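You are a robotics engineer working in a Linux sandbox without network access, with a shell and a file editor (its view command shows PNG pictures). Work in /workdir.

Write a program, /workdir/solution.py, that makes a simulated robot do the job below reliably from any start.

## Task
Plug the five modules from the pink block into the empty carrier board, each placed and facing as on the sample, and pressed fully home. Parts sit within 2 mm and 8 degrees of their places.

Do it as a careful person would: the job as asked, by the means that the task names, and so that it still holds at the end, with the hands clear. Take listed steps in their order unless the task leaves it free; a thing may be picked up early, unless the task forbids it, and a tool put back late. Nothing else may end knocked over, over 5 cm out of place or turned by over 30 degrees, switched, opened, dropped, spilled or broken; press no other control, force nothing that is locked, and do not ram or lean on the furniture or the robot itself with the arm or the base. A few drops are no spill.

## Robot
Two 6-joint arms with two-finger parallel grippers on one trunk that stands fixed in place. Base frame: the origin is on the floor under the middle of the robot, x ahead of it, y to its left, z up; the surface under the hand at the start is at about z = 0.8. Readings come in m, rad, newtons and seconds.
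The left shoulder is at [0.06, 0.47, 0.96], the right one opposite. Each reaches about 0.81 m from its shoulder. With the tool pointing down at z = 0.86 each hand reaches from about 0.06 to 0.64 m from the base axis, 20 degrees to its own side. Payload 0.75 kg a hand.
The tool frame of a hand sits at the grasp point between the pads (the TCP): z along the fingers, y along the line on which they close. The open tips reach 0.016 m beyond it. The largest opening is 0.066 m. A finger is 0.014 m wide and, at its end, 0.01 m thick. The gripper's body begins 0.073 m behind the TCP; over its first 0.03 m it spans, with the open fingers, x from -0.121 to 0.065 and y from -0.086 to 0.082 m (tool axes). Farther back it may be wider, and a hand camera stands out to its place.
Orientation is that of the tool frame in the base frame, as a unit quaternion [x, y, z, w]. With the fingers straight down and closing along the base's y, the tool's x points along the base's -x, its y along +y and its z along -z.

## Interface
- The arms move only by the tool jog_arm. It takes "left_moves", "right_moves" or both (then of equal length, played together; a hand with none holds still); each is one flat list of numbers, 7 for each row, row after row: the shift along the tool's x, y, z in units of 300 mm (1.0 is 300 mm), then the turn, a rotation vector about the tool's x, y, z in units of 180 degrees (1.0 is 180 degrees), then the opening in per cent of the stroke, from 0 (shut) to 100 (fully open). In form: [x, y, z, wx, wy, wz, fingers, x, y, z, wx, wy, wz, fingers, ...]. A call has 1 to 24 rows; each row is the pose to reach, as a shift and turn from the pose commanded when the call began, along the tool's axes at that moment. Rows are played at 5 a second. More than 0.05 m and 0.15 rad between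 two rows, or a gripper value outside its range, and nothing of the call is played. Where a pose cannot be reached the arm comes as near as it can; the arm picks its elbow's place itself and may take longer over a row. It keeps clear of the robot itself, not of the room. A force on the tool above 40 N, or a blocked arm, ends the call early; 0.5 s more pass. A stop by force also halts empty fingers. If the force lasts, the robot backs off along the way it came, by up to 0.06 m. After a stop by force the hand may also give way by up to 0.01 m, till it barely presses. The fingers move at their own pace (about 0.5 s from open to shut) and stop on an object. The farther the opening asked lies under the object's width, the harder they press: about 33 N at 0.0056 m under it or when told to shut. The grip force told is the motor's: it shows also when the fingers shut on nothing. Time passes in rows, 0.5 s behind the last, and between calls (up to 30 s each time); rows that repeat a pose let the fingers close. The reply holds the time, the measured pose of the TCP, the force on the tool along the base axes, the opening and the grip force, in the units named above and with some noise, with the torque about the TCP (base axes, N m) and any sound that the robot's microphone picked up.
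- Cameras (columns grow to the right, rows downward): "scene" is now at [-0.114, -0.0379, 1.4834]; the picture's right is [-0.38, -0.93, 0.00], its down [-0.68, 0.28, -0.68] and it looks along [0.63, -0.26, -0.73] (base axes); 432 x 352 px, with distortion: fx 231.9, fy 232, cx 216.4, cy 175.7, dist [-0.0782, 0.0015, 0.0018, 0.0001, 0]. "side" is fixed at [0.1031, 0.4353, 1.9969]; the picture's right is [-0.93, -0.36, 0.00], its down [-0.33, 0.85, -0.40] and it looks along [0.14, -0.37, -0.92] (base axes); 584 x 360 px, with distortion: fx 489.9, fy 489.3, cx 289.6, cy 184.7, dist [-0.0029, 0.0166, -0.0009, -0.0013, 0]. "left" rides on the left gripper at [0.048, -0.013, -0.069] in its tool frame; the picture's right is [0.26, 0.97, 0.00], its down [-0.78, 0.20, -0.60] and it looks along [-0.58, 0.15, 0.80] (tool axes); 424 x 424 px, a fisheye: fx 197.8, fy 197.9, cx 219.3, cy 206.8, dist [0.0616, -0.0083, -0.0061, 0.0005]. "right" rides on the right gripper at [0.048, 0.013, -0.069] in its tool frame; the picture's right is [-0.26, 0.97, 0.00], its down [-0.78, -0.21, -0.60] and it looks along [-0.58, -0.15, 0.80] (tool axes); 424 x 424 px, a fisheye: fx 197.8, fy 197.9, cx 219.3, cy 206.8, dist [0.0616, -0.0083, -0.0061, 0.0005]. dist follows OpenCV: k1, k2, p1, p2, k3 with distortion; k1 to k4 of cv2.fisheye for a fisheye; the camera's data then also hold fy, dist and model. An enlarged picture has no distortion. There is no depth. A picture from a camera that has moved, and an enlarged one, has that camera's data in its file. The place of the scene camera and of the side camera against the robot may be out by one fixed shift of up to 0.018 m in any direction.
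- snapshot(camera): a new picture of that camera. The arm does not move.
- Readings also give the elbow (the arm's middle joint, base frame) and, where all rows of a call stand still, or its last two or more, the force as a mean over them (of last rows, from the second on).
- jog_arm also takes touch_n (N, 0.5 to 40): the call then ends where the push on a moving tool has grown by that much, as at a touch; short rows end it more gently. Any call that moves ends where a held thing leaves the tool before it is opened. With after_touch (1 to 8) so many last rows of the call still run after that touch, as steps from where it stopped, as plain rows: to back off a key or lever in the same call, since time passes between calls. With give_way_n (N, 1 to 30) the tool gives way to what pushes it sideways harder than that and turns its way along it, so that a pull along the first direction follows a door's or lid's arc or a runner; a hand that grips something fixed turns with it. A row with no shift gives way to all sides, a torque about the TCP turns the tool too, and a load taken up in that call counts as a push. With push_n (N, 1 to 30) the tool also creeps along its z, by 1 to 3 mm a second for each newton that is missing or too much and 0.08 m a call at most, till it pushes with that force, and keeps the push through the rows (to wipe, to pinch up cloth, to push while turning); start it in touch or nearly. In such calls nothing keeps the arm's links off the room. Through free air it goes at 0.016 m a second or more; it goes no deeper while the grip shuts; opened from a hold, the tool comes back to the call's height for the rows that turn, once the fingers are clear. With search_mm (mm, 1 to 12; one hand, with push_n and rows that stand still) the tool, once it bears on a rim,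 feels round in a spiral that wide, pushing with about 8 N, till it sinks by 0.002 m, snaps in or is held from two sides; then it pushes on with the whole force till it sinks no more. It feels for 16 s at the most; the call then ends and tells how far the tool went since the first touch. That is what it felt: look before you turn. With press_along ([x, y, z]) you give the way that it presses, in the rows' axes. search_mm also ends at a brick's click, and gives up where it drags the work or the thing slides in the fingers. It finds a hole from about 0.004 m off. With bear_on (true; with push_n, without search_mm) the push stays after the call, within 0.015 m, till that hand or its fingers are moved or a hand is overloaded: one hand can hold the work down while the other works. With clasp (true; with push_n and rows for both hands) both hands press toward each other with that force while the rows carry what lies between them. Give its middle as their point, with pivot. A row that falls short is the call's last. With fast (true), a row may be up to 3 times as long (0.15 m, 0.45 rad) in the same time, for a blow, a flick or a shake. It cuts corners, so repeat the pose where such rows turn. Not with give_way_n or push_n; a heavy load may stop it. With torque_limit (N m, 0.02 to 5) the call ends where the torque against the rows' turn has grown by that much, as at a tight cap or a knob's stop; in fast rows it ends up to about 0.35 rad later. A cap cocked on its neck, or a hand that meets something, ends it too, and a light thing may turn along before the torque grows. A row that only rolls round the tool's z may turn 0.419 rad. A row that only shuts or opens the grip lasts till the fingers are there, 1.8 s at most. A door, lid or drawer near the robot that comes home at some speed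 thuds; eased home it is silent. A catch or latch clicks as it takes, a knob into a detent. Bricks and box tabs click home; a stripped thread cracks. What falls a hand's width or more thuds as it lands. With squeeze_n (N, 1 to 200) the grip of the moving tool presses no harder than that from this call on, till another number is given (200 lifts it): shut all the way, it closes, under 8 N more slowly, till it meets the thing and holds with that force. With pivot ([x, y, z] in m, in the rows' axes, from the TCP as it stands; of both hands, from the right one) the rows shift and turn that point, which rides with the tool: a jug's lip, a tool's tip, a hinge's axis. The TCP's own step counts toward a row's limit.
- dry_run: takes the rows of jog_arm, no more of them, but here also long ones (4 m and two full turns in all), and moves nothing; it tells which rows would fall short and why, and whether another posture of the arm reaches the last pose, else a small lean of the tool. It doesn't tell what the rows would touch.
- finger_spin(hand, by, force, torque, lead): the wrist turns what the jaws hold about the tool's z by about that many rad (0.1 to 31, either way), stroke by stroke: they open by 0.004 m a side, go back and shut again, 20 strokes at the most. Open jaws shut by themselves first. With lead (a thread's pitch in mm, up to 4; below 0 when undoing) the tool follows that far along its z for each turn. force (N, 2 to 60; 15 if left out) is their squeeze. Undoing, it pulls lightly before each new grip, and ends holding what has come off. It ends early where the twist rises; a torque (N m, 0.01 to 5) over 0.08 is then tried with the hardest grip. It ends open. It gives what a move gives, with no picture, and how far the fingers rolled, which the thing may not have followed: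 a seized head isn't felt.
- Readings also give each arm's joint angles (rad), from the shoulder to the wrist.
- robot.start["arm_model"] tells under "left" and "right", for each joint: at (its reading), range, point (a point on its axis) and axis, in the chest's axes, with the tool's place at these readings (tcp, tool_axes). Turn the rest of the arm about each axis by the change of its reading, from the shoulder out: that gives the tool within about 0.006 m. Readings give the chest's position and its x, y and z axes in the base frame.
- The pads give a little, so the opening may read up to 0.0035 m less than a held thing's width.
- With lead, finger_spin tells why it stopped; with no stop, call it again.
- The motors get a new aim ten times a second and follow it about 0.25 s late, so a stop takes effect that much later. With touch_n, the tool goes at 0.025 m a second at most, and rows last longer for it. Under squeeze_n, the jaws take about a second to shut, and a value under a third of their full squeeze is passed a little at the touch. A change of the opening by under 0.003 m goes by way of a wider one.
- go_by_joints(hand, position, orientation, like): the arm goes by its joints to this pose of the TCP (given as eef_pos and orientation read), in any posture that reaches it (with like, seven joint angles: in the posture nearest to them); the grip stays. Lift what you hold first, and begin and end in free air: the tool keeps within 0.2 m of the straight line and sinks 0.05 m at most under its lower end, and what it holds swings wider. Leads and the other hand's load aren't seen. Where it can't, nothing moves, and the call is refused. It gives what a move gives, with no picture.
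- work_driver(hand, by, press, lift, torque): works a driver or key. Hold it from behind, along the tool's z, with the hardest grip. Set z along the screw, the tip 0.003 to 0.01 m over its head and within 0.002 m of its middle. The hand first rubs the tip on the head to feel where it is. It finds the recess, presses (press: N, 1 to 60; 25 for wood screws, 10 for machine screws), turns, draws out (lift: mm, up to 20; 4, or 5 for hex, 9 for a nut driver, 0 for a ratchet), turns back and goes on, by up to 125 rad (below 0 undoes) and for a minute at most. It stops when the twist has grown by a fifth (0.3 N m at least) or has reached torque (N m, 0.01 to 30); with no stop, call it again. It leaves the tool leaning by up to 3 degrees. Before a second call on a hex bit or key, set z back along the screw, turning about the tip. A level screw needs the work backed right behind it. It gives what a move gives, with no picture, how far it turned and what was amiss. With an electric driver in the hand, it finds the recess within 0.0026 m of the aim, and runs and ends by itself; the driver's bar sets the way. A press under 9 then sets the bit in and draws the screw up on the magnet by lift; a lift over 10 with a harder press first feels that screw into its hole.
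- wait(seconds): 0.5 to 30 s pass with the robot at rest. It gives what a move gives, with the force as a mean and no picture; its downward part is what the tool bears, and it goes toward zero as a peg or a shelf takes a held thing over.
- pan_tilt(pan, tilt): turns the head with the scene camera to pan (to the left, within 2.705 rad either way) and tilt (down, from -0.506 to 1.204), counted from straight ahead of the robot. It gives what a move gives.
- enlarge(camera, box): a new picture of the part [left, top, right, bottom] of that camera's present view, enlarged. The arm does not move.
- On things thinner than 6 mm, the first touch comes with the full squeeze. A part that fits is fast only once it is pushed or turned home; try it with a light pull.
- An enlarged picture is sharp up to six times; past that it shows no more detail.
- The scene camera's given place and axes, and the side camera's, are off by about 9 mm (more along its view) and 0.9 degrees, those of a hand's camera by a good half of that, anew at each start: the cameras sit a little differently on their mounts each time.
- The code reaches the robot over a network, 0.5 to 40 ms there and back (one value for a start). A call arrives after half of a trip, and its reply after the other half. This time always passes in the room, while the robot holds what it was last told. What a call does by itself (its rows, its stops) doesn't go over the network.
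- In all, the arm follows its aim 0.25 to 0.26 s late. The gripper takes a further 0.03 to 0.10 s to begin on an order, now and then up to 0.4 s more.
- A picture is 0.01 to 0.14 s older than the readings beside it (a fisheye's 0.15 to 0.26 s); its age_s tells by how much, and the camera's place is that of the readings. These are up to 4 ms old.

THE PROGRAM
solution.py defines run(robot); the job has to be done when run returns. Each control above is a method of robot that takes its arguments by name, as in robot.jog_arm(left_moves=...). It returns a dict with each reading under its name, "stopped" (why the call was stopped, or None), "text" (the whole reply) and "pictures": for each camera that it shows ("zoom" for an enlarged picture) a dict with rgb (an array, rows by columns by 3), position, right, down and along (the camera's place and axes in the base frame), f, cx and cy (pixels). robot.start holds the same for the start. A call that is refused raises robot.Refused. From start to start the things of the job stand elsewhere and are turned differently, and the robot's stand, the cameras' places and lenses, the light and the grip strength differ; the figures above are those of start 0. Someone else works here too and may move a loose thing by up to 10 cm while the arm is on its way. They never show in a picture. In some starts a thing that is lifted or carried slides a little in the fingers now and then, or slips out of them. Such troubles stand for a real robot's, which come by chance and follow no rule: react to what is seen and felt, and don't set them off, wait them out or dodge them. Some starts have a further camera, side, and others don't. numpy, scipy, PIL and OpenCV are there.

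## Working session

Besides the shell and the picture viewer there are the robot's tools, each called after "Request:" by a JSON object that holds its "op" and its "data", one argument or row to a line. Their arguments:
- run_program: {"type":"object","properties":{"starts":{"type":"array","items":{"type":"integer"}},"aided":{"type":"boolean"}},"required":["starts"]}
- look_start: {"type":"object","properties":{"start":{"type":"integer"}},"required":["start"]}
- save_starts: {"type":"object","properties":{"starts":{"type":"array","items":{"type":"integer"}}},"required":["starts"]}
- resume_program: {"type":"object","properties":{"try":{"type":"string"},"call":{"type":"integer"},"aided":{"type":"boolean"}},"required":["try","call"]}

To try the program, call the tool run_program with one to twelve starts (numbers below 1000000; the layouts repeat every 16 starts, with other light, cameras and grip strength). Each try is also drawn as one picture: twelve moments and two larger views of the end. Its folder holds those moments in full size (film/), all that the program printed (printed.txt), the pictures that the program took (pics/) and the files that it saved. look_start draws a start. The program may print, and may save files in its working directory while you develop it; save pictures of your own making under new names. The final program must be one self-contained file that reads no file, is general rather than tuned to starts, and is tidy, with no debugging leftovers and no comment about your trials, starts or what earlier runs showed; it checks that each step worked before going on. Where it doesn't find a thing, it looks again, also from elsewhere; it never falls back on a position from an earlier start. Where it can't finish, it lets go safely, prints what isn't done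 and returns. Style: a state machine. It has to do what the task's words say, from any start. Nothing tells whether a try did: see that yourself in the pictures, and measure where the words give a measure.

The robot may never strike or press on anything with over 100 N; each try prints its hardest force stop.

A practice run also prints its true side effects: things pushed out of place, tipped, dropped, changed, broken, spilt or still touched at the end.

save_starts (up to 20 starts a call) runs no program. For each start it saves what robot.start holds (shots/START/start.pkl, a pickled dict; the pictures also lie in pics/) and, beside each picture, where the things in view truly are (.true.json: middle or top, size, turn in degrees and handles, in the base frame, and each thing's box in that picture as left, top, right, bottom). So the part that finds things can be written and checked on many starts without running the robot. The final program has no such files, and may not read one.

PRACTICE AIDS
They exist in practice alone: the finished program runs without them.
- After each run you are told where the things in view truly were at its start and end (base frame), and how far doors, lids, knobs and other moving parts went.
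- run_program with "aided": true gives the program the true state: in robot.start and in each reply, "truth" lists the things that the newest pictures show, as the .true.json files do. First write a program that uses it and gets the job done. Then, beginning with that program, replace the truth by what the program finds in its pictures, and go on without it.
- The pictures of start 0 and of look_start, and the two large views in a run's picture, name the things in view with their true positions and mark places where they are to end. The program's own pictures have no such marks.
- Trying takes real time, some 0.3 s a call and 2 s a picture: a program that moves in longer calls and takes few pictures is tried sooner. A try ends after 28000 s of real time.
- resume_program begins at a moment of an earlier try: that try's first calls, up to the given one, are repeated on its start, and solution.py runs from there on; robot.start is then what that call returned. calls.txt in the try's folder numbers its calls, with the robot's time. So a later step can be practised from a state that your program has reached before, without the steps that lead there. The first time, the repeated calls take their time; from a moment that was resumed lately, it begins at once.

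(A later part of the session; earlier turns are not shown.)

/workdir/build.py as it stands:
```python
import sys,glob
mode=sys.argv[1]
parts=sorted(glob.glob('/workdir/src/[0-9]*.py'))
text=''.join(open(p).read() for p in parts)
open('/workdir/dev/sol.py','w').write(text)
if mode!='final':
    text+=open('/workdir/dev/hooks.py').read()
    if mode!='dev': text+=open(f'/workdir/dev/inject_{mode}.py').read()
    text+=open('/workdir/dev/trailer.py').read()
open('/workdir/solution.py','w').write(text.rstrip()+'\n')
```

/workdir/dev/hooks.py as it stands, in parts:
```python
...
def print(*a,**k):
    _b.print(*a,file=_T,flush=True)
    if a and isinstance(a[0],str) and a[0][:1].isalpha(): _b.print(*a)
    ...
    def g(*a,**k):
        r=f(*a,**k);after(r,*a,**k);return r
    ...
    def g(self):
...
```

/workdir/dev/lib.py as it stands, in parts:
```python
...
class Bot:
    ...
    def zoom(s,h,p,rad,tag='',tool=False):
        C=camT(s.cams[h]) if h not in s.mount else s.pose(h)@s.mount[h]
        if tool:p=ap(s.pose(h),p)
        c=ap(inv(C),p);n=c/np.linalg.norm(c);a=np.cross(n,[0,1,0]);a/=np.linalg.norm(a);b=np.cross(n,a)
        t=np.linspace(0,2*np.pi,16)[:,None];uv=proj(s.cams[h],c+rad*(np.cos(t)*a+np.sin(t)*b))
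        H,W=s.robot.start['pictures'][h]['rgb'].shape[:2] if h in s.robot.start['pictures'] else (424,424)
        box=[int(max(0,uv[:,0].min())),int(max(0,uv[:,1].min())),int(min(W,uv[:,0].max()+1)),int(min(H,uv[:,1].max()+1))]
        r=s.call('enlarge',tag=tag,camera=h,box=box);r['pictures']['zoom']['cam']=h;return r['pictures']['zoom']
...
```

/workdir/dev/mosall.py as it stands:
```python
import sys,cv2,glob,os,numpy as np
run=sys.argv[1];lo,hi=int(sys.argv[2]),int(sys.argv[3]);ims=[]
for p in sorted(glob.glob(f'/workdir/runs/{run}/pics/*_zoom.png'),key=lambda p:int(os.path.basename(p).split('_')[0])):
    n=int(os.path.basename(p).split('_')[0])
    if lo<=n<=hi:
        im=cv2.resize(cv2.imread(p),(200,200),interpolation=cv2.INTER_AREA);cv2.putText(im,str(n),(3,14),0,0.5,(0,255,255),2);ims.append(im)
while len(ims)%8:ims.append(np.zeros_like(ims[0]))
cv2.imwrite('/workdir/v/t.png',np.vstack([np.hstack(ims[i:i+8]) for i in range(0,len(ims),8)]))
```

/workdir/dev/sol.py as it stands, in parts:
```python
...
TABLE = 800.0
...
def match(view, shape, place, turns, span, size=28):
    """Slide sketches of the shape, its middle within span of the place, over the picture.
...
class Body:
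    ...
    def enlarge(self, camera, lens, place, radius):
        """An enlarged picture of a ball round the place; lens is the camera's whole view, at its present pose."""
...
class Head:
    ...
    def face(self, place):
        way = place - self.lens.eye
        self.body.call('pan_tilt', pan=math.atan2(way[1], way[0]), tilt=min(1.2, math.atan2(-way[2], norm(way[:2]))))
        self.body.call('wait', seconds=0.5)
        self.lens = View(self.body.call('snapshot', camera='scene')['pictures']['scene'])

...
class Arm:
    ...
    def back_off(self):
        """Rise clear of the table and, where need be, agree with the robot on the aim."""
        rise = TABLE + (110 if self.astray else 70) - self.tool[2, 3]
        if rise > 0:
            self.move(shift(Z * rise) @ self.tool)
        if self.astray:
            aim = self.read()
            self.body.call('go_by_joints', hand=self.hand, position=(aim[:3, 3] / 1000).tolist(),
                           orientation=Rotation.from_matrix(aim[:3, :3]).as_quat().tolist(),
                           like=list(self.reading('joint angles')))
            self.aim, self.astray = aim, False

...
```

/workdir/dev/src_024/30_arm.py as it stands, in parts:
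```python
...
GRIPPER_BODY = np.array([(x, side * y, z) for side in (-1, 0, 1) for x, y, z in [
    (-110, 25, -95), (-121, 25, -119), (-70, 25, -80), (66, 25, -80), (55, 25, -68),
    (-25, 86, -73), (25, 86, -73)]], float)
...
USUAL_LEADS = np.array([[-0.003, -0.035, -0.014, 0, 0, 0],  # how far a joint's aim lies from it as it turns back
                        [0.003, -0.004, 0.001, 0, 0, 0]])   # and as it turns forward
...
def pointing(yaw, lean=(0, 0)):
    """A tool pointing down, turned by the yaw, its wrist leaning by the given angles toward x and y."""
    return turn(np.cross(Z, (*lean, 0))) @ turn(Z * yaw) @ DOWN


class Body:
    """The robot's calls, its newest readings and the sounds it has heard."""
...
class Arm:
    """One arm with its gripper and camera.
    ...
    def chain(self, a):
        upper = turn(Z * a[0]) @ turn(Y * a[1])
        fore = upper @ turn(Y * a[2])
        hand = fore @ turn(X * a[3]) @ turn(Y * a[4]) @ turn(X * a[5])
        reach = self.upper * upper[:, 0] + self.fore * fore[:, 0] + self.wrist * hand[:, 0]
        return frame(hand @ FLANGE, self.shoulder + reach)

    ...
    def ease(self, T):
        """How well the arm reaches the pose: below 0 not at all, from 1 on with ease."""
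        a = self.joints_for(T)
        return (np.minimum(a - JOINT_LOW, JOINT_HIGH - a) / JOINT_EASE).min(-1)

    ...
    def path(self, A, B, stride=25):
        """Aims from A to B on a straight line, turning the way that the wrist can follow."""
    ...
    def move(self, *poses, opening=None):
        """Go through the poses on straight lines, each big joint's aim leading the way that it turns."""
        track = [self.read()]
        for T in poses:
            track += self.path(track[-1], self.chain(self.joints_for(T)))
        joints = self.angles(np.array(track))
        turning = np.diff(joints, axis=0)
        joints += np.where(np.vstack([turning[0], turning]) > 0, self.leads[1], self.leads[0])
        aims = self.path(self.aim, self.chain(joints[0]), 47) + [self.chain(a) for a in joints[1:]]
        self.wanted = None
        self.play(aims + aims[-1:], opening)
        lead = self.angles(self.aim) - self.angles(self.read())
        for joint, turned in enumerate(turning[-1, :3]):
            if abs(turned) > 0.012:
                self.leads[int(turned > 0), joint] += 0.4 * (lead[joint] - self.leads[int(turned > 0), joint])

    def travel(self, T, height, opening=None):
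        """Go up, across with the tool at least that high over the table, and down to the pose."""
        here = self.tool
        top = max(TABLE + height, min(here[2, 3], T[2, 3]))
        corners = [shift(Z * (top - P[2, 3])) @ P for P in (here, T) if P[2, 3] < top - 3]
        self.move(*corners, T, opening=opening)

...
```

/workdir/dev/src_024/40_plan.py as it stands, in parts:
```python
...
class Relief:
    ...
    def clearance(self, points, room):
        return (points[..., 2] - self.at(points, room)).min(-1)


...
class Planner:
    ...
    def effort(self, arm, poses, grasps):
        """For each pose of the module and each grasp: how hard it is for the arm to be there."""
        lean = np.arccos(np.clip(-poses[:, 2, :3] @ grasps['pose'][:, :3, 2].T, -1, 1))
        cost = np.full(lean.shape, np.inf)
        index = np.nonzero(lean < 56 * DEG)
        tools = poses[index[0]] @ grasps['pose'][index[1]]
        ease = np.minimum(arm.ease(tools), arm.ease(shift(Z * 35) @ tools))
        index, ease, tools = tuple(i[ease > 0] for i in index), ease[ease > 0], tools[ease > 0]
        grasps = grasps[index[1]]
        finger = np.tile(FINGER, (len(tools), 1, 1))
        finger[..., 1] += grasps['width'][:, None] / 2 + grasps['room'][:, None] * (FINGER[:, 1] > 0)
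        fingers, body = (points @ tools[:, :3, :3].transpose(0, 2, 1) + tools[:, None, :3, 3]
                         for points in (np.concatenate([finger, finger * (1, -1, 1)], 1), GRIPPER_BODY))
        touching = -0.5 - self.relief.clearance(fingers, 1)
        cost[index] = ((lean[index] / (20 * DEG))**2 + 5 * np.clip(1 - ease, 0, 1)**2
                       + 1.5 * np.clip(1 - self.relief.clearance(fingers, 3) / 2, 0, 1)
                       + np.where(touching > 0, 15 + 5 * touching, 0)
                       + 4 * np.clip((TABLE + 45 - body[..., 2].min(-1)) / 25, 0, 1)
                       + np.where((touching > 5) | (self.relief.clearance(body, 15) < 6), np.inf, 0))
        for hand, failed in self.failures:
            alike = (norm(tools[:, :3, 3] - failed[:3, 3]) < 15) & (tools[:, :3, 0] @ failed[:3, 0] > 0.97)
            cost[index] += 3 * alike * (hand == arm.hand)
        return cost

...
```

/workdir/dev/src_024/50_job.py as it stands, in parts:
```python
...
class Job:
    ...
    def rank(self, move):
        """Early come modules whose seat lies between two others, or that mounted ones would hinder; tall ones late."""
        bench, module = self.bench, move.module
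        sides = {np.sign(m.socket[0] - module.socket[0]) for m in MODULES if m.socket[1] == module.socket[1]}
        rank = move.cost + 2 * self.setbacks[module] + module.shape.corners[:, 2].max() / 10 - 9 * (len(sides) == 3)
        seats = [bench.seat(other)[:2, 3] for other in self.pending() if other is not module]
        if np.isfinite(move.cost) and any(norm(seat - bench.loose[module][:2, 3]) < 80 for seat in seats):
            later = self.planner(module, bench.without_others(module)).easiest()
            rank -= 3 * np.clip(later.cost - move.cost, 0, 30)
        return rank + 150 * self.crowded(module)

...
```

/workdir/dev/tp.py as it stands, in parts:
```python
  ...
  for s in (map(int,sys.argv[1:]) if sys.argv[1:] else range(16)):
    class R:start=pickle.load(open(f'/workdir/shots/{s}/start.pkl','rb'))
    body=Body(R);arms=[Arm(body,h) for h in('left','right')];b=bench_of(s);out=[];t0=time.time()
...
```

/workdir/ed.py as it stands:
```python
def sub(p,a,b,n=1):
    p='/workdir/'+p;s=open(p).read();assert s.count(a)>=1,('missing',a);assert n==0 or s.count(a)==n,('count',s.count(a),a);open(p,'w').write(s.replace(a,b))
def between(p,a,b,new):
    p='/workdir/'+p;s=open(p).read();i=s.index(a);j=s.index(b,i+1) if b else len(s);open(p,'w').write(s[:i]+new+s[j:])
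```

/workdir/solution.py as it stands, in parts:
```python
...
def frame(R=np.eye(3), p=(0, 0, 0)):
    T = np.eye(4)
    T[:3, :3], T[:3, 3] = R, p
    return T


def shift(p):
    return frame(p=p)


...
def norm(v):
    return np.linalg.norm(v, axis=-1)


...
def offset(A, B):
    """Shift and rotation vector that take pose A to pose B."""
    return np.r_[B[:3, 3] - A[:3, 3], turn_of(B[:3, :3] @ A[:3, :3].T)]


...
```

```bash
cd /workdir/dev && python3 - <<'EOF'
import sys; sys.path[:0]=['/workdir','/workdir/dev']
from ed import *
sub('src/30_arm.py',"(66, 25, -80), (55, 25, -68),","(68, 25, -77), (57, 25, -62),")
sub('src/40_plan.py',"""                       + 4 * np.clip((TABLE + 45 - body[..., 2].min(-1)) / 25, 0, 1)
""","""                       + 4 * np.clip((TABLE + 40 - body[..., 2].min(-1)) / 25, 0, 1)
                       + 25 * np.clip(1 - self.relief.clearance(body, 25) / 18, 0, 1)
""")
sub('src/50_job.py',"module.shape.corners[:, 2].max() / 10 - 9","module.shape.corners[:, 2].max() / 3 - 9")
EOF
cd /workdir && python3 build.py final && cd dev && python3 tp.py > /tmp/tp_after.txt; python3 - <<'EOF'
import re
def rd(p):
    out={}
    for l in open(p):
        m=re.match(r'(\d+) (\d+)s (.*)',l)
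        if m: out[int(m[1])]=(int(m[2]),m[3])
    return out
A,B=rd('/tmp/tp_before.txt'),rd('/tmp/tp_after.txt')
for s in A:
    f=lambda x:(x[0],x[1].count('|')+1,max(map(float,re.findall(r' c([\d.]+)',x[1]))),'STUCK' in x[1])
    print(s,f(A[s]),f(B[s]),' '.join(re.sub(r' g[\d.]+|/[\d.]+','',B[s][1]).split()) if A[s][1]!=B[s][1] else 'same')
EOF
```

```text
0 (8, 6, 5.9, False) (10, 6, 5.9, False) blu LY c3.0 0>0 | yel RY c1.7 18>18 | gre RY c5.9 24>24 | pur RY c5.7 0>0 REST0 | pur LY c0.7 -12>-12 | red RY c5.7 29>29
1 (3, 5, 3.0, True) (4, 5, 3.0, True) same
2 (29, 7, 6.7, False) (29, 7, 6.7, False) same
3 (3, 5, 1.4, False) (4, 5, 1.4, False) blu RY c1.4 6>6 | pur RY c0.7 11>12 | gre RX c1.0 0>0 | yel RY c0.0 0>0 | red RY c0.5 6>6
4 (21, 8, 17.1, False) (29, 9, 20.1, False) blu LX c6.7 -6>-6 | pur RY c9.8 12>12 REST0 | pur LX c4.1 -24>-24 | gre RX c12.0 -12>-12 REST0 | gre LY c4.8 -24>-24 | yel RY c17.1 -29>-29 REST0 | yel LY c3.5 24>24 | red LY c20.1 -36>-36 REST0 | red LY c3.5 24>24
5 (14, 6, 6.9, False) (13, 6, 6.9, False) blu LY c0.0 0>0 | yel LY c0.0 0>0 | pur RY c3.8 24>24 | gre RY c6.9 -12>-12 REST0 | gre LX c1.2 -6>-6 | red LY c0.0 0>0
6 (20, 7, 17.3, False) (22, 7, 19.1, False) blu RX c3.8 -6>-6 | pur RY c2.4 18>18 | gre RY c5.1 0>0 | red RY c7.4 -12>-12 REST0 | red RY c1.6 18>18 | yel LY c19.1 18>32 REST14 | yel RY c0.0 0>0
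7 (14, 6, 9.6, False) (13, 6, 9.6, False) blu RY c0.7 12>12 | yel RY c0.0 0>0 | pur LY c1.8 6>6 | gre LY c9.6 -24>-24 REST0 | gre RX c1.7 -6>-6 | red RY c2.2 -18>-18
8 (31, 8, 9.0, False) (31, 8, 9.0, False) same
9 (39, 10, 22.6, False) (42, 10, 22.6, False) blu RY c10.0 0>1 REST1 | blu LY c1.7 -18>-18 | gre RY c6.4 29>29 | yel LX c12.0 -24>-24 REST0 | yel LY c3.0 -18>-18 | pur RX c19.6 -36>-36 REST0 | pur LY c1.6 -18>-18 | red RX c22.6 -29>31 REST40 | red RX c9.8 22>-18 REST0 | red LY c1.6 -18>-18
10 (16, 6, 6.5, False) (18, 6, 6.5, False) blu LY c0.9 12>12 | pur LY c0.0 0>0 | gre LX c2.5 0>0 | yel RY c2.9 24>24 | red RY c6.5 -12>-12 REST0 | red LY c0.0 0>0
11 (7, 5, 17.1, False) (7, 5, 17.2, False) blu LY c1.1 -11>-12 | gre LX c1.1 0>0 | pur LY c3.8 24>24 | yel LY c5.4 -29>-29 | red LX c17.2 -36>-36
12 (4, 5, 6.5, False) (4, 5, 6.5, False) same
13 (14, 6, 16.1, False) (13, 6, 16.2, False) blu LX c5.6 -6>-6 | pur LY c0.0 0>0 | gre LX c1.0 0>0 | yel RY c5.1 30>29 | red RY c16.2 -36>-36 REST0 | red LY c0.7 -12>-12
14 (22, 7, 11.8, False) (23, 7, 11.8, False) gre LX c1.8 -12>-12 | red LX c5.6 -18>-18 | blu RY c11.8 -29>-30 REST1 | blu LY c1.7 -18>-18 | yel LY c6.6 -24>-24 | pur RY c6.7 0>0 REST0 | pur LY c1.6 -18>-18
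15 (26, 8, 38.0, False) (25, 8, 38.3, False) blu RX c7.0 11>13 REST1 | blu LY c0.2 -6>-6 | gre LX c1.2 -6>-6 | pur RY c5.2 0>0 REST0 | pur LY c0.2 -6>-6 | red LY c1.2 -6>-6 | yel LX c38.3 -20>18 REST0 | yel LY c0.0 0>0
```

```bash
cd /workdir/dev && python3 - <<'EOF'
import sys; sys.path[:0]=['/workdir','/workdir/dev']
from ed import *
sub('src/30_arm.py',"""        aims = self.path(self.aim, self.chain(joints[0]), 47) + [self.chain(a) for a in joints[1:]]
""","""        aims = self.path(self.aim, self.chain(joints[0]), 47)
        for aim in map(self.chain, joints[1:]):
            step = offset(aims[-1], aim)
            aims += [aim] if norm(step[:3]) < 48 and norm(step[3:]) < 0.145 else self.path(aims[-1], aim)
""")
EOF
cd /workdir && python3 build.py final && grep -n -A4 "^def offset" solution.py && cd dev && python3 - <<'EOF'
from dbg import *
class R:
    start=pickle.load(open('/workdir/shots/8/start.pkl','rb'))
body=Body(R);rng=np.random.default_rng(0);worst=np.zeros(2);n=0
for hand in('left','right'):
    arm=Arm(body,hand)
    def pose():
        while True:
            T=frame(pointing(rng.uniform(-3.14,3.14),rng.uniform(-.65,.65,2)),(rng.uniform(220,600),rng.uniform(-300,300),rng.uniform(820,950)))
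            if arm.ease(T)>0 and arm.ease(shift(Z*35)@T)>0: return T
    def play(aims,opening=None):
        global worst,n
        for a,b in zip([arm.aim]+aims,aims):
            s=offset(a,b);worst=np.maximum(worst,(norm(s[:3]),norm(s[3:])));n+=1
    arm.play=play
    for _ in range(400):
        A=pose();arm.read=lambda:A;arm.aim=A;arm.leads=USUAL_LEADS.copy();arm.travel(pose(),100)
print('rows',n,'longest step mm, rad',worst.round(3).tolist())
EOF
md5sum ../solution.py
```

```text
77:def offset(A, B):
78-    """Shift and rotation vector that take pose A to pose B."""
79-    return np.r_[B[:3, 3] - A[:3, 3], turn_of(B[:3, :3] @ A[:3, :3].T)]
80-
81-
rows 20416 longest step mm, rad [44.326, 0.144]
d297f7526f9e6adedbbc8d6b108ff8a0  ../solution.py
```

Request:
{"op": "run_program", "data": {
  "starts": [65638,42820,300001,310009,320015,330004]
}}

```text
start 65638: the program ran to its end; ended at 538 s after 343 calls; force stops 0; side effects: none; picture: runs/027_start65638/film.png
truly, at the start (base frame, m): purple controller module middle [0.448, -0.308, 0.808], turned 129.0 degrees; green radio module middle [0.422, -0.228, 0.808], turned -34.0 degrees; red thumbstick module middle [0.545, -0.13, 0.819], turned 31.0 degrees; blue screen module middle [0.321, -0.154, 0.807], turned 96.0 degrees; yellow keypad module middle [0.509, 0.07, 0.81], turned 155.0 degrees; pink antistatic block middle [0.428, -0.166, 0.804], turned -90.0 degrees; flux brush middle [0.6, -0.1, 0.808], turned -90.0 degrees; white trackball middle [0.531, -0.289, 0.818], turned -77.0 degrees; bench cloth middle [0.673, 0.138, 0.801]; black parts tray middle [0.531, -0.289, 0.808], turned -77.0 degrees; sponge middle [0.7, -0.08, 0.816]
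truly, at the end (base frame, m): purple controller module middle [0.453, 0.012, 0.821], turned -90.0 degrees; green radio module middle [0.453, -0.05, 0.82], turned -91.0 degrees; red thumbstick module middle [0.405, 0.035, 0.832], turned -89.0 degrees; blue screen module middle [0.405, -0.01, 0.82], turned -90.0 degrees; yellow keypad module middle [0.405, -0.055, 0.823], turned -89.0 degrees; white trackball middle [0.531, -0.289, 0.818], turned -77.0 degrees; black parts tray middle [0.531, -0.289, 0.808], turned -77.0 degrees; pink antistatic block middle [0.434, -0.166, 0.804], turned -89.0 degrees; direction pad middle [0.637, -0.637, 0.827], turned to 0.0 degrees (shut 0.0, open 5.0); gamepad front shell middle [0.636, -0.656, 0.814], turned -90.0 degrees
truly, parts that move: direction pad turns from 0 (shut) to 5 (open) degrees: 0 at the start, 0 to 0 on the way, 0 at the end
grasp (radio): the fingers were held up 2.3 mm above the grasp
grasp (radio): the fingers were held up 1.9 mm above the grasp
All five modules are plugged in as on the sample.

start 42820: the program ran to its end; ended at 503 s after 350 calls; force stops 0; side effects: none; picture: runs/027_start42820/film.png
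truly, at the start (base frame, m): purple controller module middle [0.408, -0.205, 0.808], turned -64.0 degrees; green radio module middle [0.555, -0.16, 0.808], turned -1.0 degrees; red thumbstick module middle [0.589, 0.053, 0.819], turned -80.0 degrees; blue screen module middle [0.378, -0.027, 0.807], turned -146.0 degrees; yellow keypad module middle [0.597, -0.043, 0.81], turned 32.0 degrees; pink antistatic block middle [0.478, -0.066, 0.804], turned -90.0 degrees; white trackball middle [0.492, -0.22, 0.818], turned -108.0 degrees; black parts tray middle [0.492, -0.22, 0.808], turned -108.0 degrees; flux brush middle [0.65, 0.0, 0.808], turned -90.0 degrees
truly, at the end (base frame, m): purple controller module middle [0.503, 0.111, 0.82], turned -90.0 degrees; green radio module middle [0.503, 0.049, 0.82], turned -90.0 degrees; red thumbstick module middle [0.455, 0.135, 0.832], turned -90.0 degrees; blue screen module middle [0.455, 0.09, 0.82], turned -90.0 degrees; yellow keypad module middle [0.455, 0.045, 0.823], turned -90.0 degrees; white trackball middle [0.492, -0.22, 0.818], turned -108.0 degrees; black parts tray middle [0.492, -0.22, 0.808], turned -108.0 degrees; direction pad middle [0.686, -0.537, 0.827], turned to 0.0 degrees (shut 0.0, open 5.0); gamepad front shell middle [0.686, -0.556, 0.814], turned -90.0 degrees
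truly, parts that move: direction pad turns from 0 (shut) to 5 (open) degrees: 0 at the start, 0 to 0 on the way, 0 at the end
All five modules are plugged in as on the sample.

start 300001: the program ran to its end; ended at 337 s after 263 calls; force stops 0; side effects: none; picture: runs/027_start300001/film.png
truly, at the start (base frame, m): purple controller module middle [0.457, 0.096, 0.808], turned -111.0 degrees; green radio module middle [0.233, -0.005, 0.808], turned -76.0 degrees; red thumbstick module middle [0.243, -0.086, 0.819], turned 114.0 degrees; blue screen module middle [0.243, 0.091, 0.807], turned -107.0 degrees; yellow keypad module middle [0.355, 0.107, 0.809], turned 131.0 degrees; white trackball middle [0.35, -0.136, 0.818], turned -68.0 degrees; black parts tray middle [0.35, -0.136, 0.808], turned -68.0 degrees; pink antistatic block middle [0.328, 0.034, 0.804], turned -90.0 degrees; small green lead board middle [0.58, -0.05, 0.804], turned -90.0 degrees; flux brush middle [0.5, 0.1, 0.808], turned -90.0 degrees; sponge middle [0.6, 0.12, 0.816]; solder reel middle [0.647, -0.18, 0.813], turned -90.0 degrees; bench cloth middle [0.573, 0.338, 0.801]; soldering iron middle [0.73, -0.05, 0.828], turned -90.0 degrees; iron rest middle [0.73, -0.068, 0.82], turned -90.0 degrees
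truly, at the end (base frame, m): purple controller module middle [0.353, 0.212, 0.82], turned -90.0 degrees; green radio module middle [0.353, 0.15, 0.82], turned -90.0 degrees; red thumbstick module middle [0.305, 0.235, 0.832], turned -90.0 degrees; blue screen module middle [0.305, 0.19, 0.82], turned -90.0 degrees; yellow keypad module middle [0.305, 0.145, 0.823], turned -90.0 degrees; direction pad middle [0.537, -0.437, 0.827], turned to 0.0 degrees (shut 0.0, open 5.0); gamepad front shell middle [0.536, -0.456, 0.814], turned -90.0 degrees; left rear paddle middle [0.525, -0.573, 0.83], slid to -0.0 (shut 0.0, open 0.001); gamepad back shell middle [0.525, -0.613, 0.821], turned -90.0 degrees; right rear paddle middle [0.525, -0.653, 0.83], slid to -0.0 (shut 0.0, open 0.001); bench cloth middle [0.573, 0.338, 0.801]; thumbstick cap middle [0.614, -0.42, 0.811], turned -90.0 degrees; white trackball middle [0.35, -0.136, 0.818], turned -68.0 degrees; clear sensor lens middle [0.623, -0.444, 0.806], turned -90.0 degrees; black parts tray middle [0.35, -0.136, 0.808], turned -68.0 degrees; green circuit board middle [0.623, -0.51, 0.803], turned -90.0 degrees
truly, parts that move: direction pad turns from 0 (shut) to 5 (open) degrees: 0 at the start, 0 to 0 on the way, 0 at the end; left rear paddle slides from 0 (shut) to 1 (open) mm: -0 at the start, -0 to -0 on the way, -0 at the end; right rear paddle slides from 0 (shut) to 1 (open) mm: -0 at the start, -0 to -0 on the way, -0 at the end
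All five modules are plugged in as on the sample.

start 310009: the program ran to its end; ended at 650 s after 461 calls; force stops 0; side effects: none; picture: runs/027_start310009/film.png
truly, at the start (base frame, m): purple controller module middle [0.542, -0.017, 0.808], turned -6.0 degrees; green radio module middle [0.521, -0.139, 0.808], turned 162.0 degrees; red thumbstick module middle [0.317, 0.018, 0.812], turned 19.0 degrees; blue screen module middle [0.336, -0.075, 0.807], turned 110.0 degrees; yellow keypad module middle [0.554, 0.071, 0.81], turned 61.0 degrees; pink antistatic block middle [0.428, -0.066, 0.804], turned -90.0 degrees; white trackball middle [0.525, -0.214, 0.818], turned -62.0 degrees; black parts tray middle [0.525, -0.214, 0.808], turned -62.0 degrees; flux brush middle [0.6, 0.0, 0.808], turned -90.0 degrees; small green lead board middle [0.68, -0.15, 0.804], turned -90.0 degrees
truly, at the end (base frame, m): purple controller module middle [0.453, 0.112, 0.82], turned -90.0 degrees; green radio module middle [0.453, 0.049, 0.822], turned -87.0 degrees; red thumbstick module middle [0.405, 0.135, 0.832], turned -90.0 degrees; blue screen module middle [0.405, 0.09, 0.82], turned -90.0 degrees; yellow keypad module middle [0.405, 0.045, 0.823], turned -90.0 degrees; white trackball middle [0.525, -0.214, 0.818], turned -62.0 degrees; direction pad middle [0.637, -0.537, 0.827], turned to 0.0 degrees (shut 0.0, open 5.0); black parts tray middle [0.525, -0.214, 0.808], turned -62.0 degrees; gamepad front shell middle [0.636, -0.556, 0.814], turned -90.0 degrees
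truly, parts that move: direction pad turns from 0 (shut) to 5 (open) degrees: 0 at the start, 0 to 0 on the way, 0 at the end
plug_in (radio): the module did not snap home
All five modules are plugged in as on the sample.

start 320015: the program ran to its end; ended at 433 s after 306 calls; force stops 0; side effects: none; picture: runs/027_start320015/film.png
truly, at the start (base frame, m): purple controller module middle [0.293, -0.149, 0.808], turned 56.0 degrees; green radio module middle [0.302, 0.086, 0.808], turned -94.0 degrees; red thumbstick module middle [0.272, -0.062, 0.819], turned -69.0 degrees; blue screen module middle [0.353, -0.085, 0.807], turned -21.0 degrees; yellow keypad module middle [0.378, 0.054, 0.809], turned 169.0 degrees; white trackball middle [0.402, -0.153, 0.818], turned -103.0 degrees; black parts tray middle [0.402, -0.153, 0.808], turned -103.0 degrees; pink antistatic block middle [0.381, -0.011, 0.804], turned -88.0 degrees; flux brush middle [0.55, 0.05, 0.808], turned -90.0 degrees; small green lead board middle [0.63, -0.1, 0.804], turned -90.0 degrees; solder reel middle [0.697, -0.23, 0.813], turned -90.0 degrees; sponge middle [0.65, 0.07, 0.816]
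truly, at the end (base frame, m): purple controller module middle [0.403, 0.162, 0.82], turned -90.0 degrees; green radio module middle [0.403, 0.1, 0.82], turned -90.0 degrees; red thumbstick module middle [0.355, 0.185, 0.832], turned -90.0 degrees; blue screen module middle [0.355, 0.14, 0.82], turned -90.0 degrees; yellow keypad module middle [0.355, 0.095, 0.823], turned -90.0 degrees; direction pad middle [0.587, -0.487, 0.827], turned to 0.0 degrees (shut 0.0, open 5.0); gamepad front shell middle [0.586, -0.506, 0.814], turned -90.0 degrees; white trackball middle [0.402, -0.153, 0.818], turned -103.0 degrees; black parts tray middle [0.402, -0.153, 0.808], turned -103.0 degrees; gamepad back shell middle [0.575, -0.663, 0.821], turned -90.0 degrees; thumbstick cap middle [0.664, -0.47, 0.811], turned -90.0 degrees; bench cloth middle [0.623, 0.288, 0.801]; clear sensor lens middle [0.673, -0.494, 0.806], turned -90.0 degrees
truly, parts that move: direction pad turns from 0 (shut) to 5 (open) degrees: 0 at the start, 0 to 0 on the way, 0 at the end; right rear paddle slides from 0 (shut) to 1 (open) mm: -0 at the start, -0 to -0 on the way, -0 at the end
All five modules are plugged in as on the sample.

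start 330004: the program ran to its end; ended at 1286 s after 596 calls; force stops 0; side effects: proto keypad on the floor; picture: runs/027_start330004/film.png
truly, at the start (base frame, m): purple controller module middle [0.408, -0.205, 0.808], turned -64.0 degrees; green radio module middle [0.555, -0.16, 0.808], turned -1.0 degrees; red thumbstick module middle [0.589, 0.053, 0.819], turned -80.0 degrees; blue screen module middle [0.378, -0.027, 0.807], turned -146.0 degrees; yellow keypad module middle [0.597, -0.043, 0.81], turned 32.0 degrees; white trackball middle [0.492, -0.22, 0.818], turned -108.0 degrees; black parts tray middle [0.492, -0.22, 0.808], turned -108.0 degrees; pink antistatic block middle [0.478, -0.066, 0.804], turned -90.0 degrees; flux brush middle [0.65, 0.0, 0.808], turned -90.0 degrees
truly, at the end (base frame, m): purple controller module middle [0.503, 0.112, 0.82], turned -90.0 degrees; green radio module middle [0.503, 0.05, 0.82], turned -89.0 degrees; red thumbstick module middle [0.455, 0.135, 0.832], turned -90.0 degrees; blue screen module middle [0.455, 0.09, 0.82], turned -90.0 degrees; yellow keypad module middle [0.319, 0.102, 0.01], turned 74.0 degrees; white trackball middle [0.492, -0.22, 0.818], turned -108.0 degrees; black parts tray middle [0.492, -0.22, 0.808], turned -108.0 degrees; direction pad middle [0.686, -0.537, 0.827], turned to 0.0 degrees (shut 0.0, open 5.0); gamepad front shell middle [0.686, -0.556, 0.814], turned -90.0 degrees
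truly, parts that move: direction pad turns from 0 (shut) to 5 (open) degrees: 0 at the start, 0 to 0 on the way, 0 at the end; soldering station power key slides from 0 (shut) to 2 (open) mm: -0 at the start, -0 to -0 on the way, -0 at the end
approach (controller): the module is not where it was
carry (keypad): the left arm stopped: stopped in row 5 (left hand): the held thing left the tool; the commanded pose is now the measured one
approach (keypad): the module is not where it was
approach (keypad): the module is not where it was
approach (keypad): the module is not where it was
plan: the keypad module is out of reach
plan: the keypad module is out of reach
approach (keypad): the module is not where it was
plan: the keypad module is out of reach
Not plugged in: keypad.
```

```bash
cd /workdir && ls runs/027_start330004/pics | grep png | sed 's/_zoom.png//' | tr '\n' ' ' | cut -c1-700; echo; awk '$1>=290 && $1<=420{printf "%s:%s:%s ", $1,$2,$4}' runs/027_start330004/calls.txt | sed 's/jog_arm/j/g; s/go_by_joints/G/g; s/enlarge/E/g; s/snapshot/S/g; s/wait/w/g; s/pan_tilt/P/g' | grep -o "[0-9]*:[0-9.]*:[wG]" | tr '\n' ' '; echo; grep -E "wait|go_by" runs/027_start330004/calls.txt | head -12 | tr '\n' ';'; python3 dev/mosall.py 027_start330004 200 450 && python3 -c "
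import cv2;im=cv2.imread('/workdir/v/t.png');cv2.imwrite('/workdir/v/t1.png',cv2.resize(im,None,fx=.85,fy=.85,interpolation=cv2.INTER_AREA))"
```

```text
000_left.png 000_right.png 000_scene.png 000_side.png 009_scene.png 010 011 012 013 014 016 019 021 025 027 031 033 036 038 042 048 052 056 059 060 061 063 064 066 069 079 082 107 111 116 117 118 120 123 133 146 150 163 194 198 211 222 226 237 258 262 272 274 287 292 315 316 317 318 319 321 322 323 325 329 331 345 348 362 367 375 386 388 397 408 411 421 423 435 440 452 475 477 480 481 482 484 485 486 487 488 490 494 497 500 505 509 510 511 512 513 514 515 516 519 522 525 528 534 535 536 537 538 539 540 541 543 547 550 553 556 558 559 560 562 563 564 565 566 568 571 575 578 581 584 586 587 588 589 590 592 593 594 596 599 602 605 609 612 615 617 619 621 625 626 627 629 630 631 632 633 635 638 


1 0.8 s go_by_joints;2 1.5 s go_by_joints;6 10.6 s wait;92 166.1 s wait;273 421.6 s wait;277 425.9 s go_by_joints;434 683.4 s wait;459 776.8 s wait;481 860.4 s wait;568 1181.2 s wait;
```

View /workdir/v/t1.png

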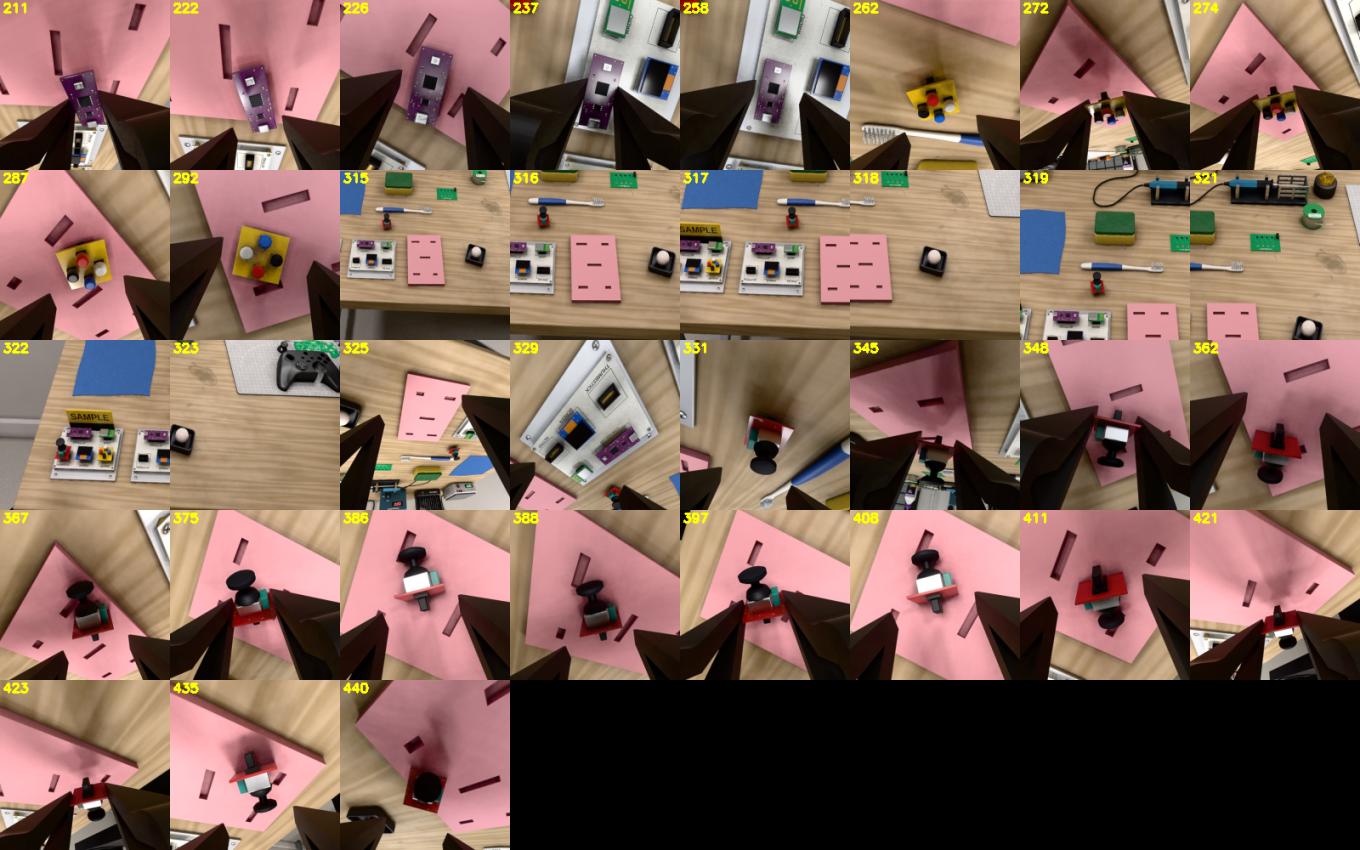

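```bash
cd /workdir && cp solution.py dev/solution_027.py && sed -n 262,281p runs/027_start330004/calls.txt | tr '\n' ';' && cat > solution.py <<'EOF'
import numpy as np
def run(robot):
    s = robot.start
    print(s['text'][:900])
    for k in range(2):
        r = robot.snapshot(camera='scene')
        p = r['pictures']['scene']
        d = np.array([0.45, -0.02, 0.84]) - np.array(p['position'])
        u = p['cx'] + p['f'] * (d @ p['right']) / (d @ p['along'])
        v = p['cy'] + p['f'] * (d @ p['down']) / (d @ p['along'])
        r = robot.enlarge(camera='scene', box=[int(u - 55), int(v - 55), int(u + 55), int(v + 55)])
        print([t for t in r.get('truth', []) if 'keypad' in t['name']])
        robot.enlarge(camera='left', box=[110, 110, 330, 330])
        robot.wait(seconds=1)
EOF
```

```text
262 401.8 s jog_arm;263 402.5 s jog_arm;264 403.2 s jog_arm;265 403.9 s jog_arm;266 404.7 s jog_arm;267 405.4 s jog_arm;268 406.1 s jog_arm;269 407.5 s jog_arm;270 412.8 s jog_arm;271 418.3 s jog_arm;272 420.1 s jog_arm;273 421.6 s wait;274 422.3 s jog_arm;275 423.6 s jog_arm;276 425.1 s jog_arm;277 425.9 s go_by_joints;278 430.4 s jog_arm;279 430.4 s enlarge;280 430.5 s enlarge;281 435.1 s enlarge;
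```

Request:
{"op": "resume_program", "data": {
  "try": "027_start330004",
  "call": 272,
  "aided": true
}}

```text
start 330004: the program ran to its end; ended at 424 s after 8 calls; force stops 0; side effects: proto keypad is still touched; proto keypad does not stay where it was left; picture: runs/028_start330004/film.png
truly, at the start (base frame, m): purple controller module middle [0.408, -0.205, 0.808], turned -64.0 degrees; green radio module middle [0.555, -0.16, 0.808], turned -1.0 degrees; red thumbstick module middle [0.589, 0.053, 0.819], turned -80.0 degrees; blue screen module middle [0.378, -0.027, 0.807], turned -146.0 degrees; yellow keypad module middle [0.597, -0.043, 0.81], turned 32.0 degrees; white trackball middle [0.492, -0.22, 0.818], turned -108.0 degrees; black parts tray middle [0.492, -0.22, 0.808], turned -108.0 degrees; pink antistatic block middle [0.478, -0.066, 0.804], turned -90.0 degrees; flux brush middle [0.65, 0.0, 0.808], turned -90.0 degrees
truly, at the end (base frame, m): purple controller module middle [0.477, 0.112, 0.819], turned -80.0 degrees; green radio module middle [0.503, 0.05, 0.82], turned -90.0 degrees; red thumbstick module middle [0.589, 0.053, 0.819], turned -80.0 degrees; blue screen module middle [0.455, 0.09, 0.82], turned -89.0 degrees; yellow keypad module middle [0.456, 0.046, 0.841], turned -90.0 degrees; pink antistatic block middle [0.476, -0.06, 0.804], turned -90.0 degrees; flux brush middle [0.65, 0.0, 0.808], turned -90.0 degrees; white trackball middle [0.492, -0.22, 0.818], turned -108.0 degrees; black parts tray middle [0.492, -0.22, 0.808], turned -108.0 degrees; sponge middle [0.75, 0.02, 0.816]; bench cloth middle [0.723, 0.238, 0.801]; small green lead board middle [0.73, -0.15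, 0.804], turned -90.0 degrees; direction pad middle [0.686, -0.537, 0.827], turned to 0.0 degrees (shut 0.0, open 5.0); gamepad front shell middle [0.686, -0.556, 0.814], turned -90.0 degrees; iron cord middle [0.9, 0.023, 0.806]
truly, parts that move: direction pad turns from 0 (shut) to 5 (open) degrees: 0 at the start, 0 to 0 on the way, 0 at the end
t: 421.3
left_eef_pos: [0.4591, 0.0533, 0.8573]
left_orientation: [0.707, -0.668, 0.157, 0.174]
left_force: [1.9, -3.5, 5.9]
left_ft_torque: [0.24, 0.23, -0.19]
left_finger_gap: 0.0279
left_grasp_force: 23.7
left_joint angles: [0.682, 0.703, 0.0, 1.26, 0.468, 0.927, 2.072]
left_elbow: [0.2466, 0.3187, 1.1512]
right_eef_pos: [0.3536, -0.4603, 1.0549]
right_orientation: [-0.023, 0.999, 0.041, 0.013]
right_force: [3.1, 0.0, -1.6]
right_ft_torque: [-0.09, -0.09, -0.02]
right_finger_gap: 0.0401
right_grasp_force: 0.1
right_joint angles: [-0.023, -0.23, 0.0, 1.841, 0.082, 1.511, -0.073]
right_elbow: [0.0516, -0.4741, 1.2641]
left joints allow a turn about the tool's z of: [5.061, -0.873]
chest position: [0.0, 0.0, 0.9599]
chest axes: [[1.0, 0.0, 0.0], [0.0, 1.0, 0.0], [0.0, 0.0, 1.0]]
head pan, tilt: [0.033, 0.925]
[{'name': 'yellow keypad module', 'centre': [0.456, 0.045, 0.843], 'size': [0.03, 0.03, 0.02], 'yaw': -90.0, 'tilt': 19, 'foot_top_z': [0.828, 0.857]}]
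[{'name': 'yellow keypad module', 'centre': [0.456, 0.045, 0.842], 'size': [0.03, 0.03, 0.02], 'yaw': -90.0, 'tilt': 19, 'foot_top_z': [0.828, 0.856]}]
```

```bash
cd /workdir && cp dev/solution_027.py solution.py; ls runs/027_start330004/film runs/028_start330004/pics | tr '\n' ' '; python3 - <<'EOF'
import cv2,glob,numpy as np
zs=sorted(glob.glob('/workdir/runs/028_start330004/pics/*zoom.png'))[:2]
ims=[cv2.resize(cv2.imread(z),(440,440)) for z in zs]+[cv2.resize(cv2.imread('/workdir/runs/027_start330004/pics/292_zoom.png'),(440,440))]
row2=[cv2.resize(cv2.imread(f'/workdir/runs/027_start310009/pics/{n}'),(440,440)) for n in sorted(__import__('os').listdir('/workdir/runs/027_start310009/pics')) if n.endswith('zoom.png')][-3:]
cv2.imwrite('/workdir/v/t1.png',np.vstack([np.hstack(ims),np.hstack(row2)]))
EOF
```

```text
runs/027_start330004/film: 00_0s.png 01_34s.png 02_75s.png 03_130s.png 04_196s.png 05_281s.png 06_443s.png 07_621s.png 08_818s.png 09_962s.png 10_1130s.png 11_1286s.png  runs/028_start330004/pics: 310_scene.json 310_scene.png 311_zoom.json 311_zoom.png 312_zoom.json 312_zoom.png 314_scene.json 314_scene.png 315_zoom.json 315_zoom.png 316_zoom.json 316_zoom.png 
```

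View /workdir/v/t1.png

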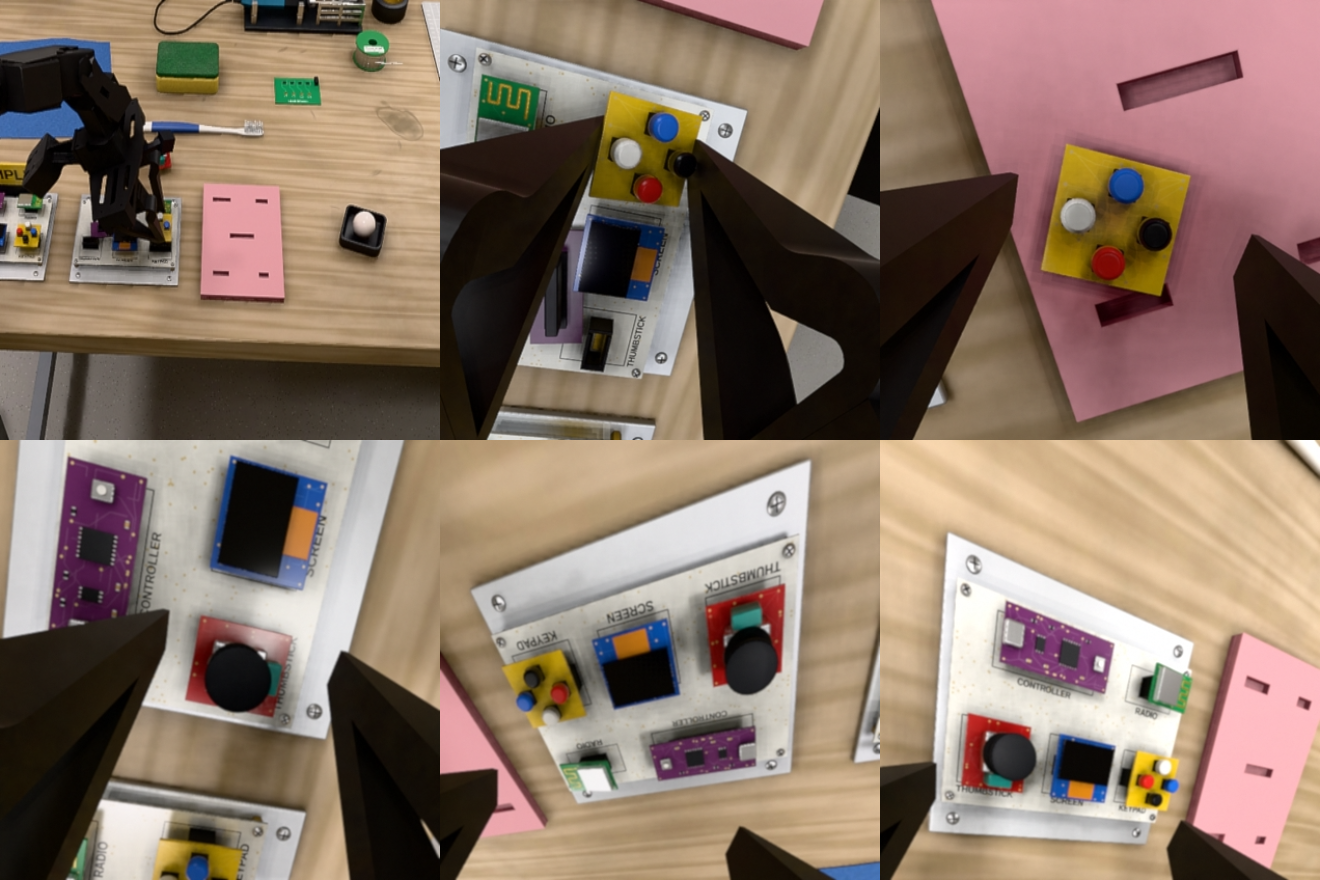

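```bash
cd /workdir && sed -n '/^class View/,/def project/p' src/20_vision.py | head -40; grep -n "^def \|^class \|^[A-Z_]* =" src/20_vision.py; sed -n '/^def fit_edges/,/^def fit_whole/p' src/20_vision.py | head -60; cat runs/027_start310009/pics/$(ls runs/027_start310009/pics | grep zoom.json | tail -1) | tr -d ' \n'; python3 dev/mosall.py 027_start310009 60 330 && python3 -c "
import cv2;im=cv2.imread('/workdir/v/t.png');cv2.imwrite('/workdir/v/t1.png',cv2.resize(im,None,fx=.8,fy=.8,interpolation=cv2.INTER_AREA))"
```

```text
class View:
    """A picture with its lens, the camera's pose, and what stands in the way: (shape, pose) pairs."""

    def __init__(self, picture):
        self.rgb = np.asarray(picture['rgb'], np.float32)
        self.size = np.array(self.rgb.shape[1::-1])
        self.focus = np.array([picture['f'], picture.get('fy', picture['f'])])
        self.centre = np.array([picture['cx'], picture['cy']])
        self.model, self.dist = picture.get('model'), picture.get('dist')
        u, _, vt = np.linalg.svd(np.array([picture['right'], picture['down'], picture['along']], float).T)
        self.pose = frame(u @ vt, 1000 * np.asarray(picture['position']))
        self.screens = []

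    @property
    def eye(self):
        return self.pose[:3, 3]

    def project(self, points):
4:class View:
51:def sample(image, pixels):
56:def tone(rgb):
63:def grain(tones):
72:def sketch(shape, T, size, scale, ground):
88:def correlate(image, sketches, weights):
104:def match(view, shape, place, turns, span, size=28):
132:def likeness(view, shape, T):
137:def right_way_round(view, shape, T):
142:def at_height(view, point, z):
147:def painted(view, module, T):
158:def spots(view, centre, span, count):
173:def outline(view, shape, T, screens):
198:def find_edges(view, pixels, normal, inside, outside, printed, reach):
223:class Fit:
234:CLOSING = (16, 10, 6, 3, 2)                     # how many pixels afar edges are sought, round after round
235:FREE = (20, 20, 20, 0.3, 0.3, 0.3)              # how far a fit may shift and turn from its start
236:LEVEL = (20, 20, 20, 0.002, 0.002, 0.3)
237:SLIDING = (5, 5, 0.7, 0.005, 0.005, 0.02)
238:NEAR = (10, 10, 10, 0.02, 0.02, 0.02)
239:FIXED = (1.5, 1.5, 0.5, 0.003, 0.003, 0.01)
242:def fit_edges(view, shape, start, reaches=(12, 6, 3, 2), screens=(), leeway=FREE):
268:def fit_whole(view, shape, start, reaches, leeway=FREE):
275:def turns_of(tilts, step):
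282:UPRIGHT = turns_of([(0, 1)], 10)
283:ROUGH = turns_of([(0, 1)], 20) + turns_of([(50, 2), (100, 2), (180, 1)], 30)
284:TIPPED = turns_of([(20, 4), (40, 4), (65, 4), (100, 8), (135, 4), (180, 1)], 15)
287:def fit_resting(view, shape, place, turns, span, tries=2, floor=TABLE):
299:def levelled(T):
303:def identify(view, module, place, span, floor, expected=None):
322:def fit_fingers(view, fingers, tool):
def fit_edges(view, shape, start, reaches=(12, 6, 3, 2), screens=(), leeway=FREE):
    """Move the shape from the start pose until its outline lies on the picture's edges."""
    T = start
    spring = np.diag(1 / np.square(leeway))
    for reach in reaches:
        index, pixels, normal, inside, outside = outline(view, shape, T, screens)
        if len(index) < 12:
            return Fit(T)
        places, strengths = find_edges(view, pixels, normal, inside, outside, shape.owner[index] < 0, reach)
        trust, rows = shape.trust[index], np.arange(len(index))
        for width in np.geomspace(reach, max(0.5, reach / 5), 5):
            points = apply(T, shape.points[index])
            now = view.project(points)
            miss = places - ((now - pixels) * normal).sum(1)[:, None]
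            weight = strengths / (1 + (miss / width)**2)**2
            chosen = weight.argmax(1)
            miss, weight = miss[rows, chosen], weight[rows, chosen] * trust / max(width, 1)**2
            gradient = np.stack([((view.project(points + 0.01 * e) - now) * normal).sum(1) * 100 for e in (X, Y, Z)], 1)
            J = np.c_[gradient, np.cross(points - T[:3, 3], gradient)]
            H = J.T @ (J * weight[:, None]) + spring
            T = moved(T, np.linalg.solve(H, J.T @ (weight * miss) - spring @ offset(start, T)))
    on_edge = (np.abs(miss) < 1.2) & (strengths[rows, chosen] > 0)
    variance = np.diag(np.linalg.inv(H)) @ np.repeat((1, 15**2), 3)
    return Fit(T, float(np.average(on_edge, weights=trust)), math.sqrt(variance))


def fit_whole(view, shape, start, reaches, leeway=FREE):
{"position":[0.4082,0.1816,0.9848],"right":[0.1345,-0.8861,0.4436],"down":[-0.9523,0.008,0.3048],"along":[-0.2736,-0.4634,-0.8429],"f":335.1,"cx":186.4,"cy":403.5,"age_s":0.162}
```

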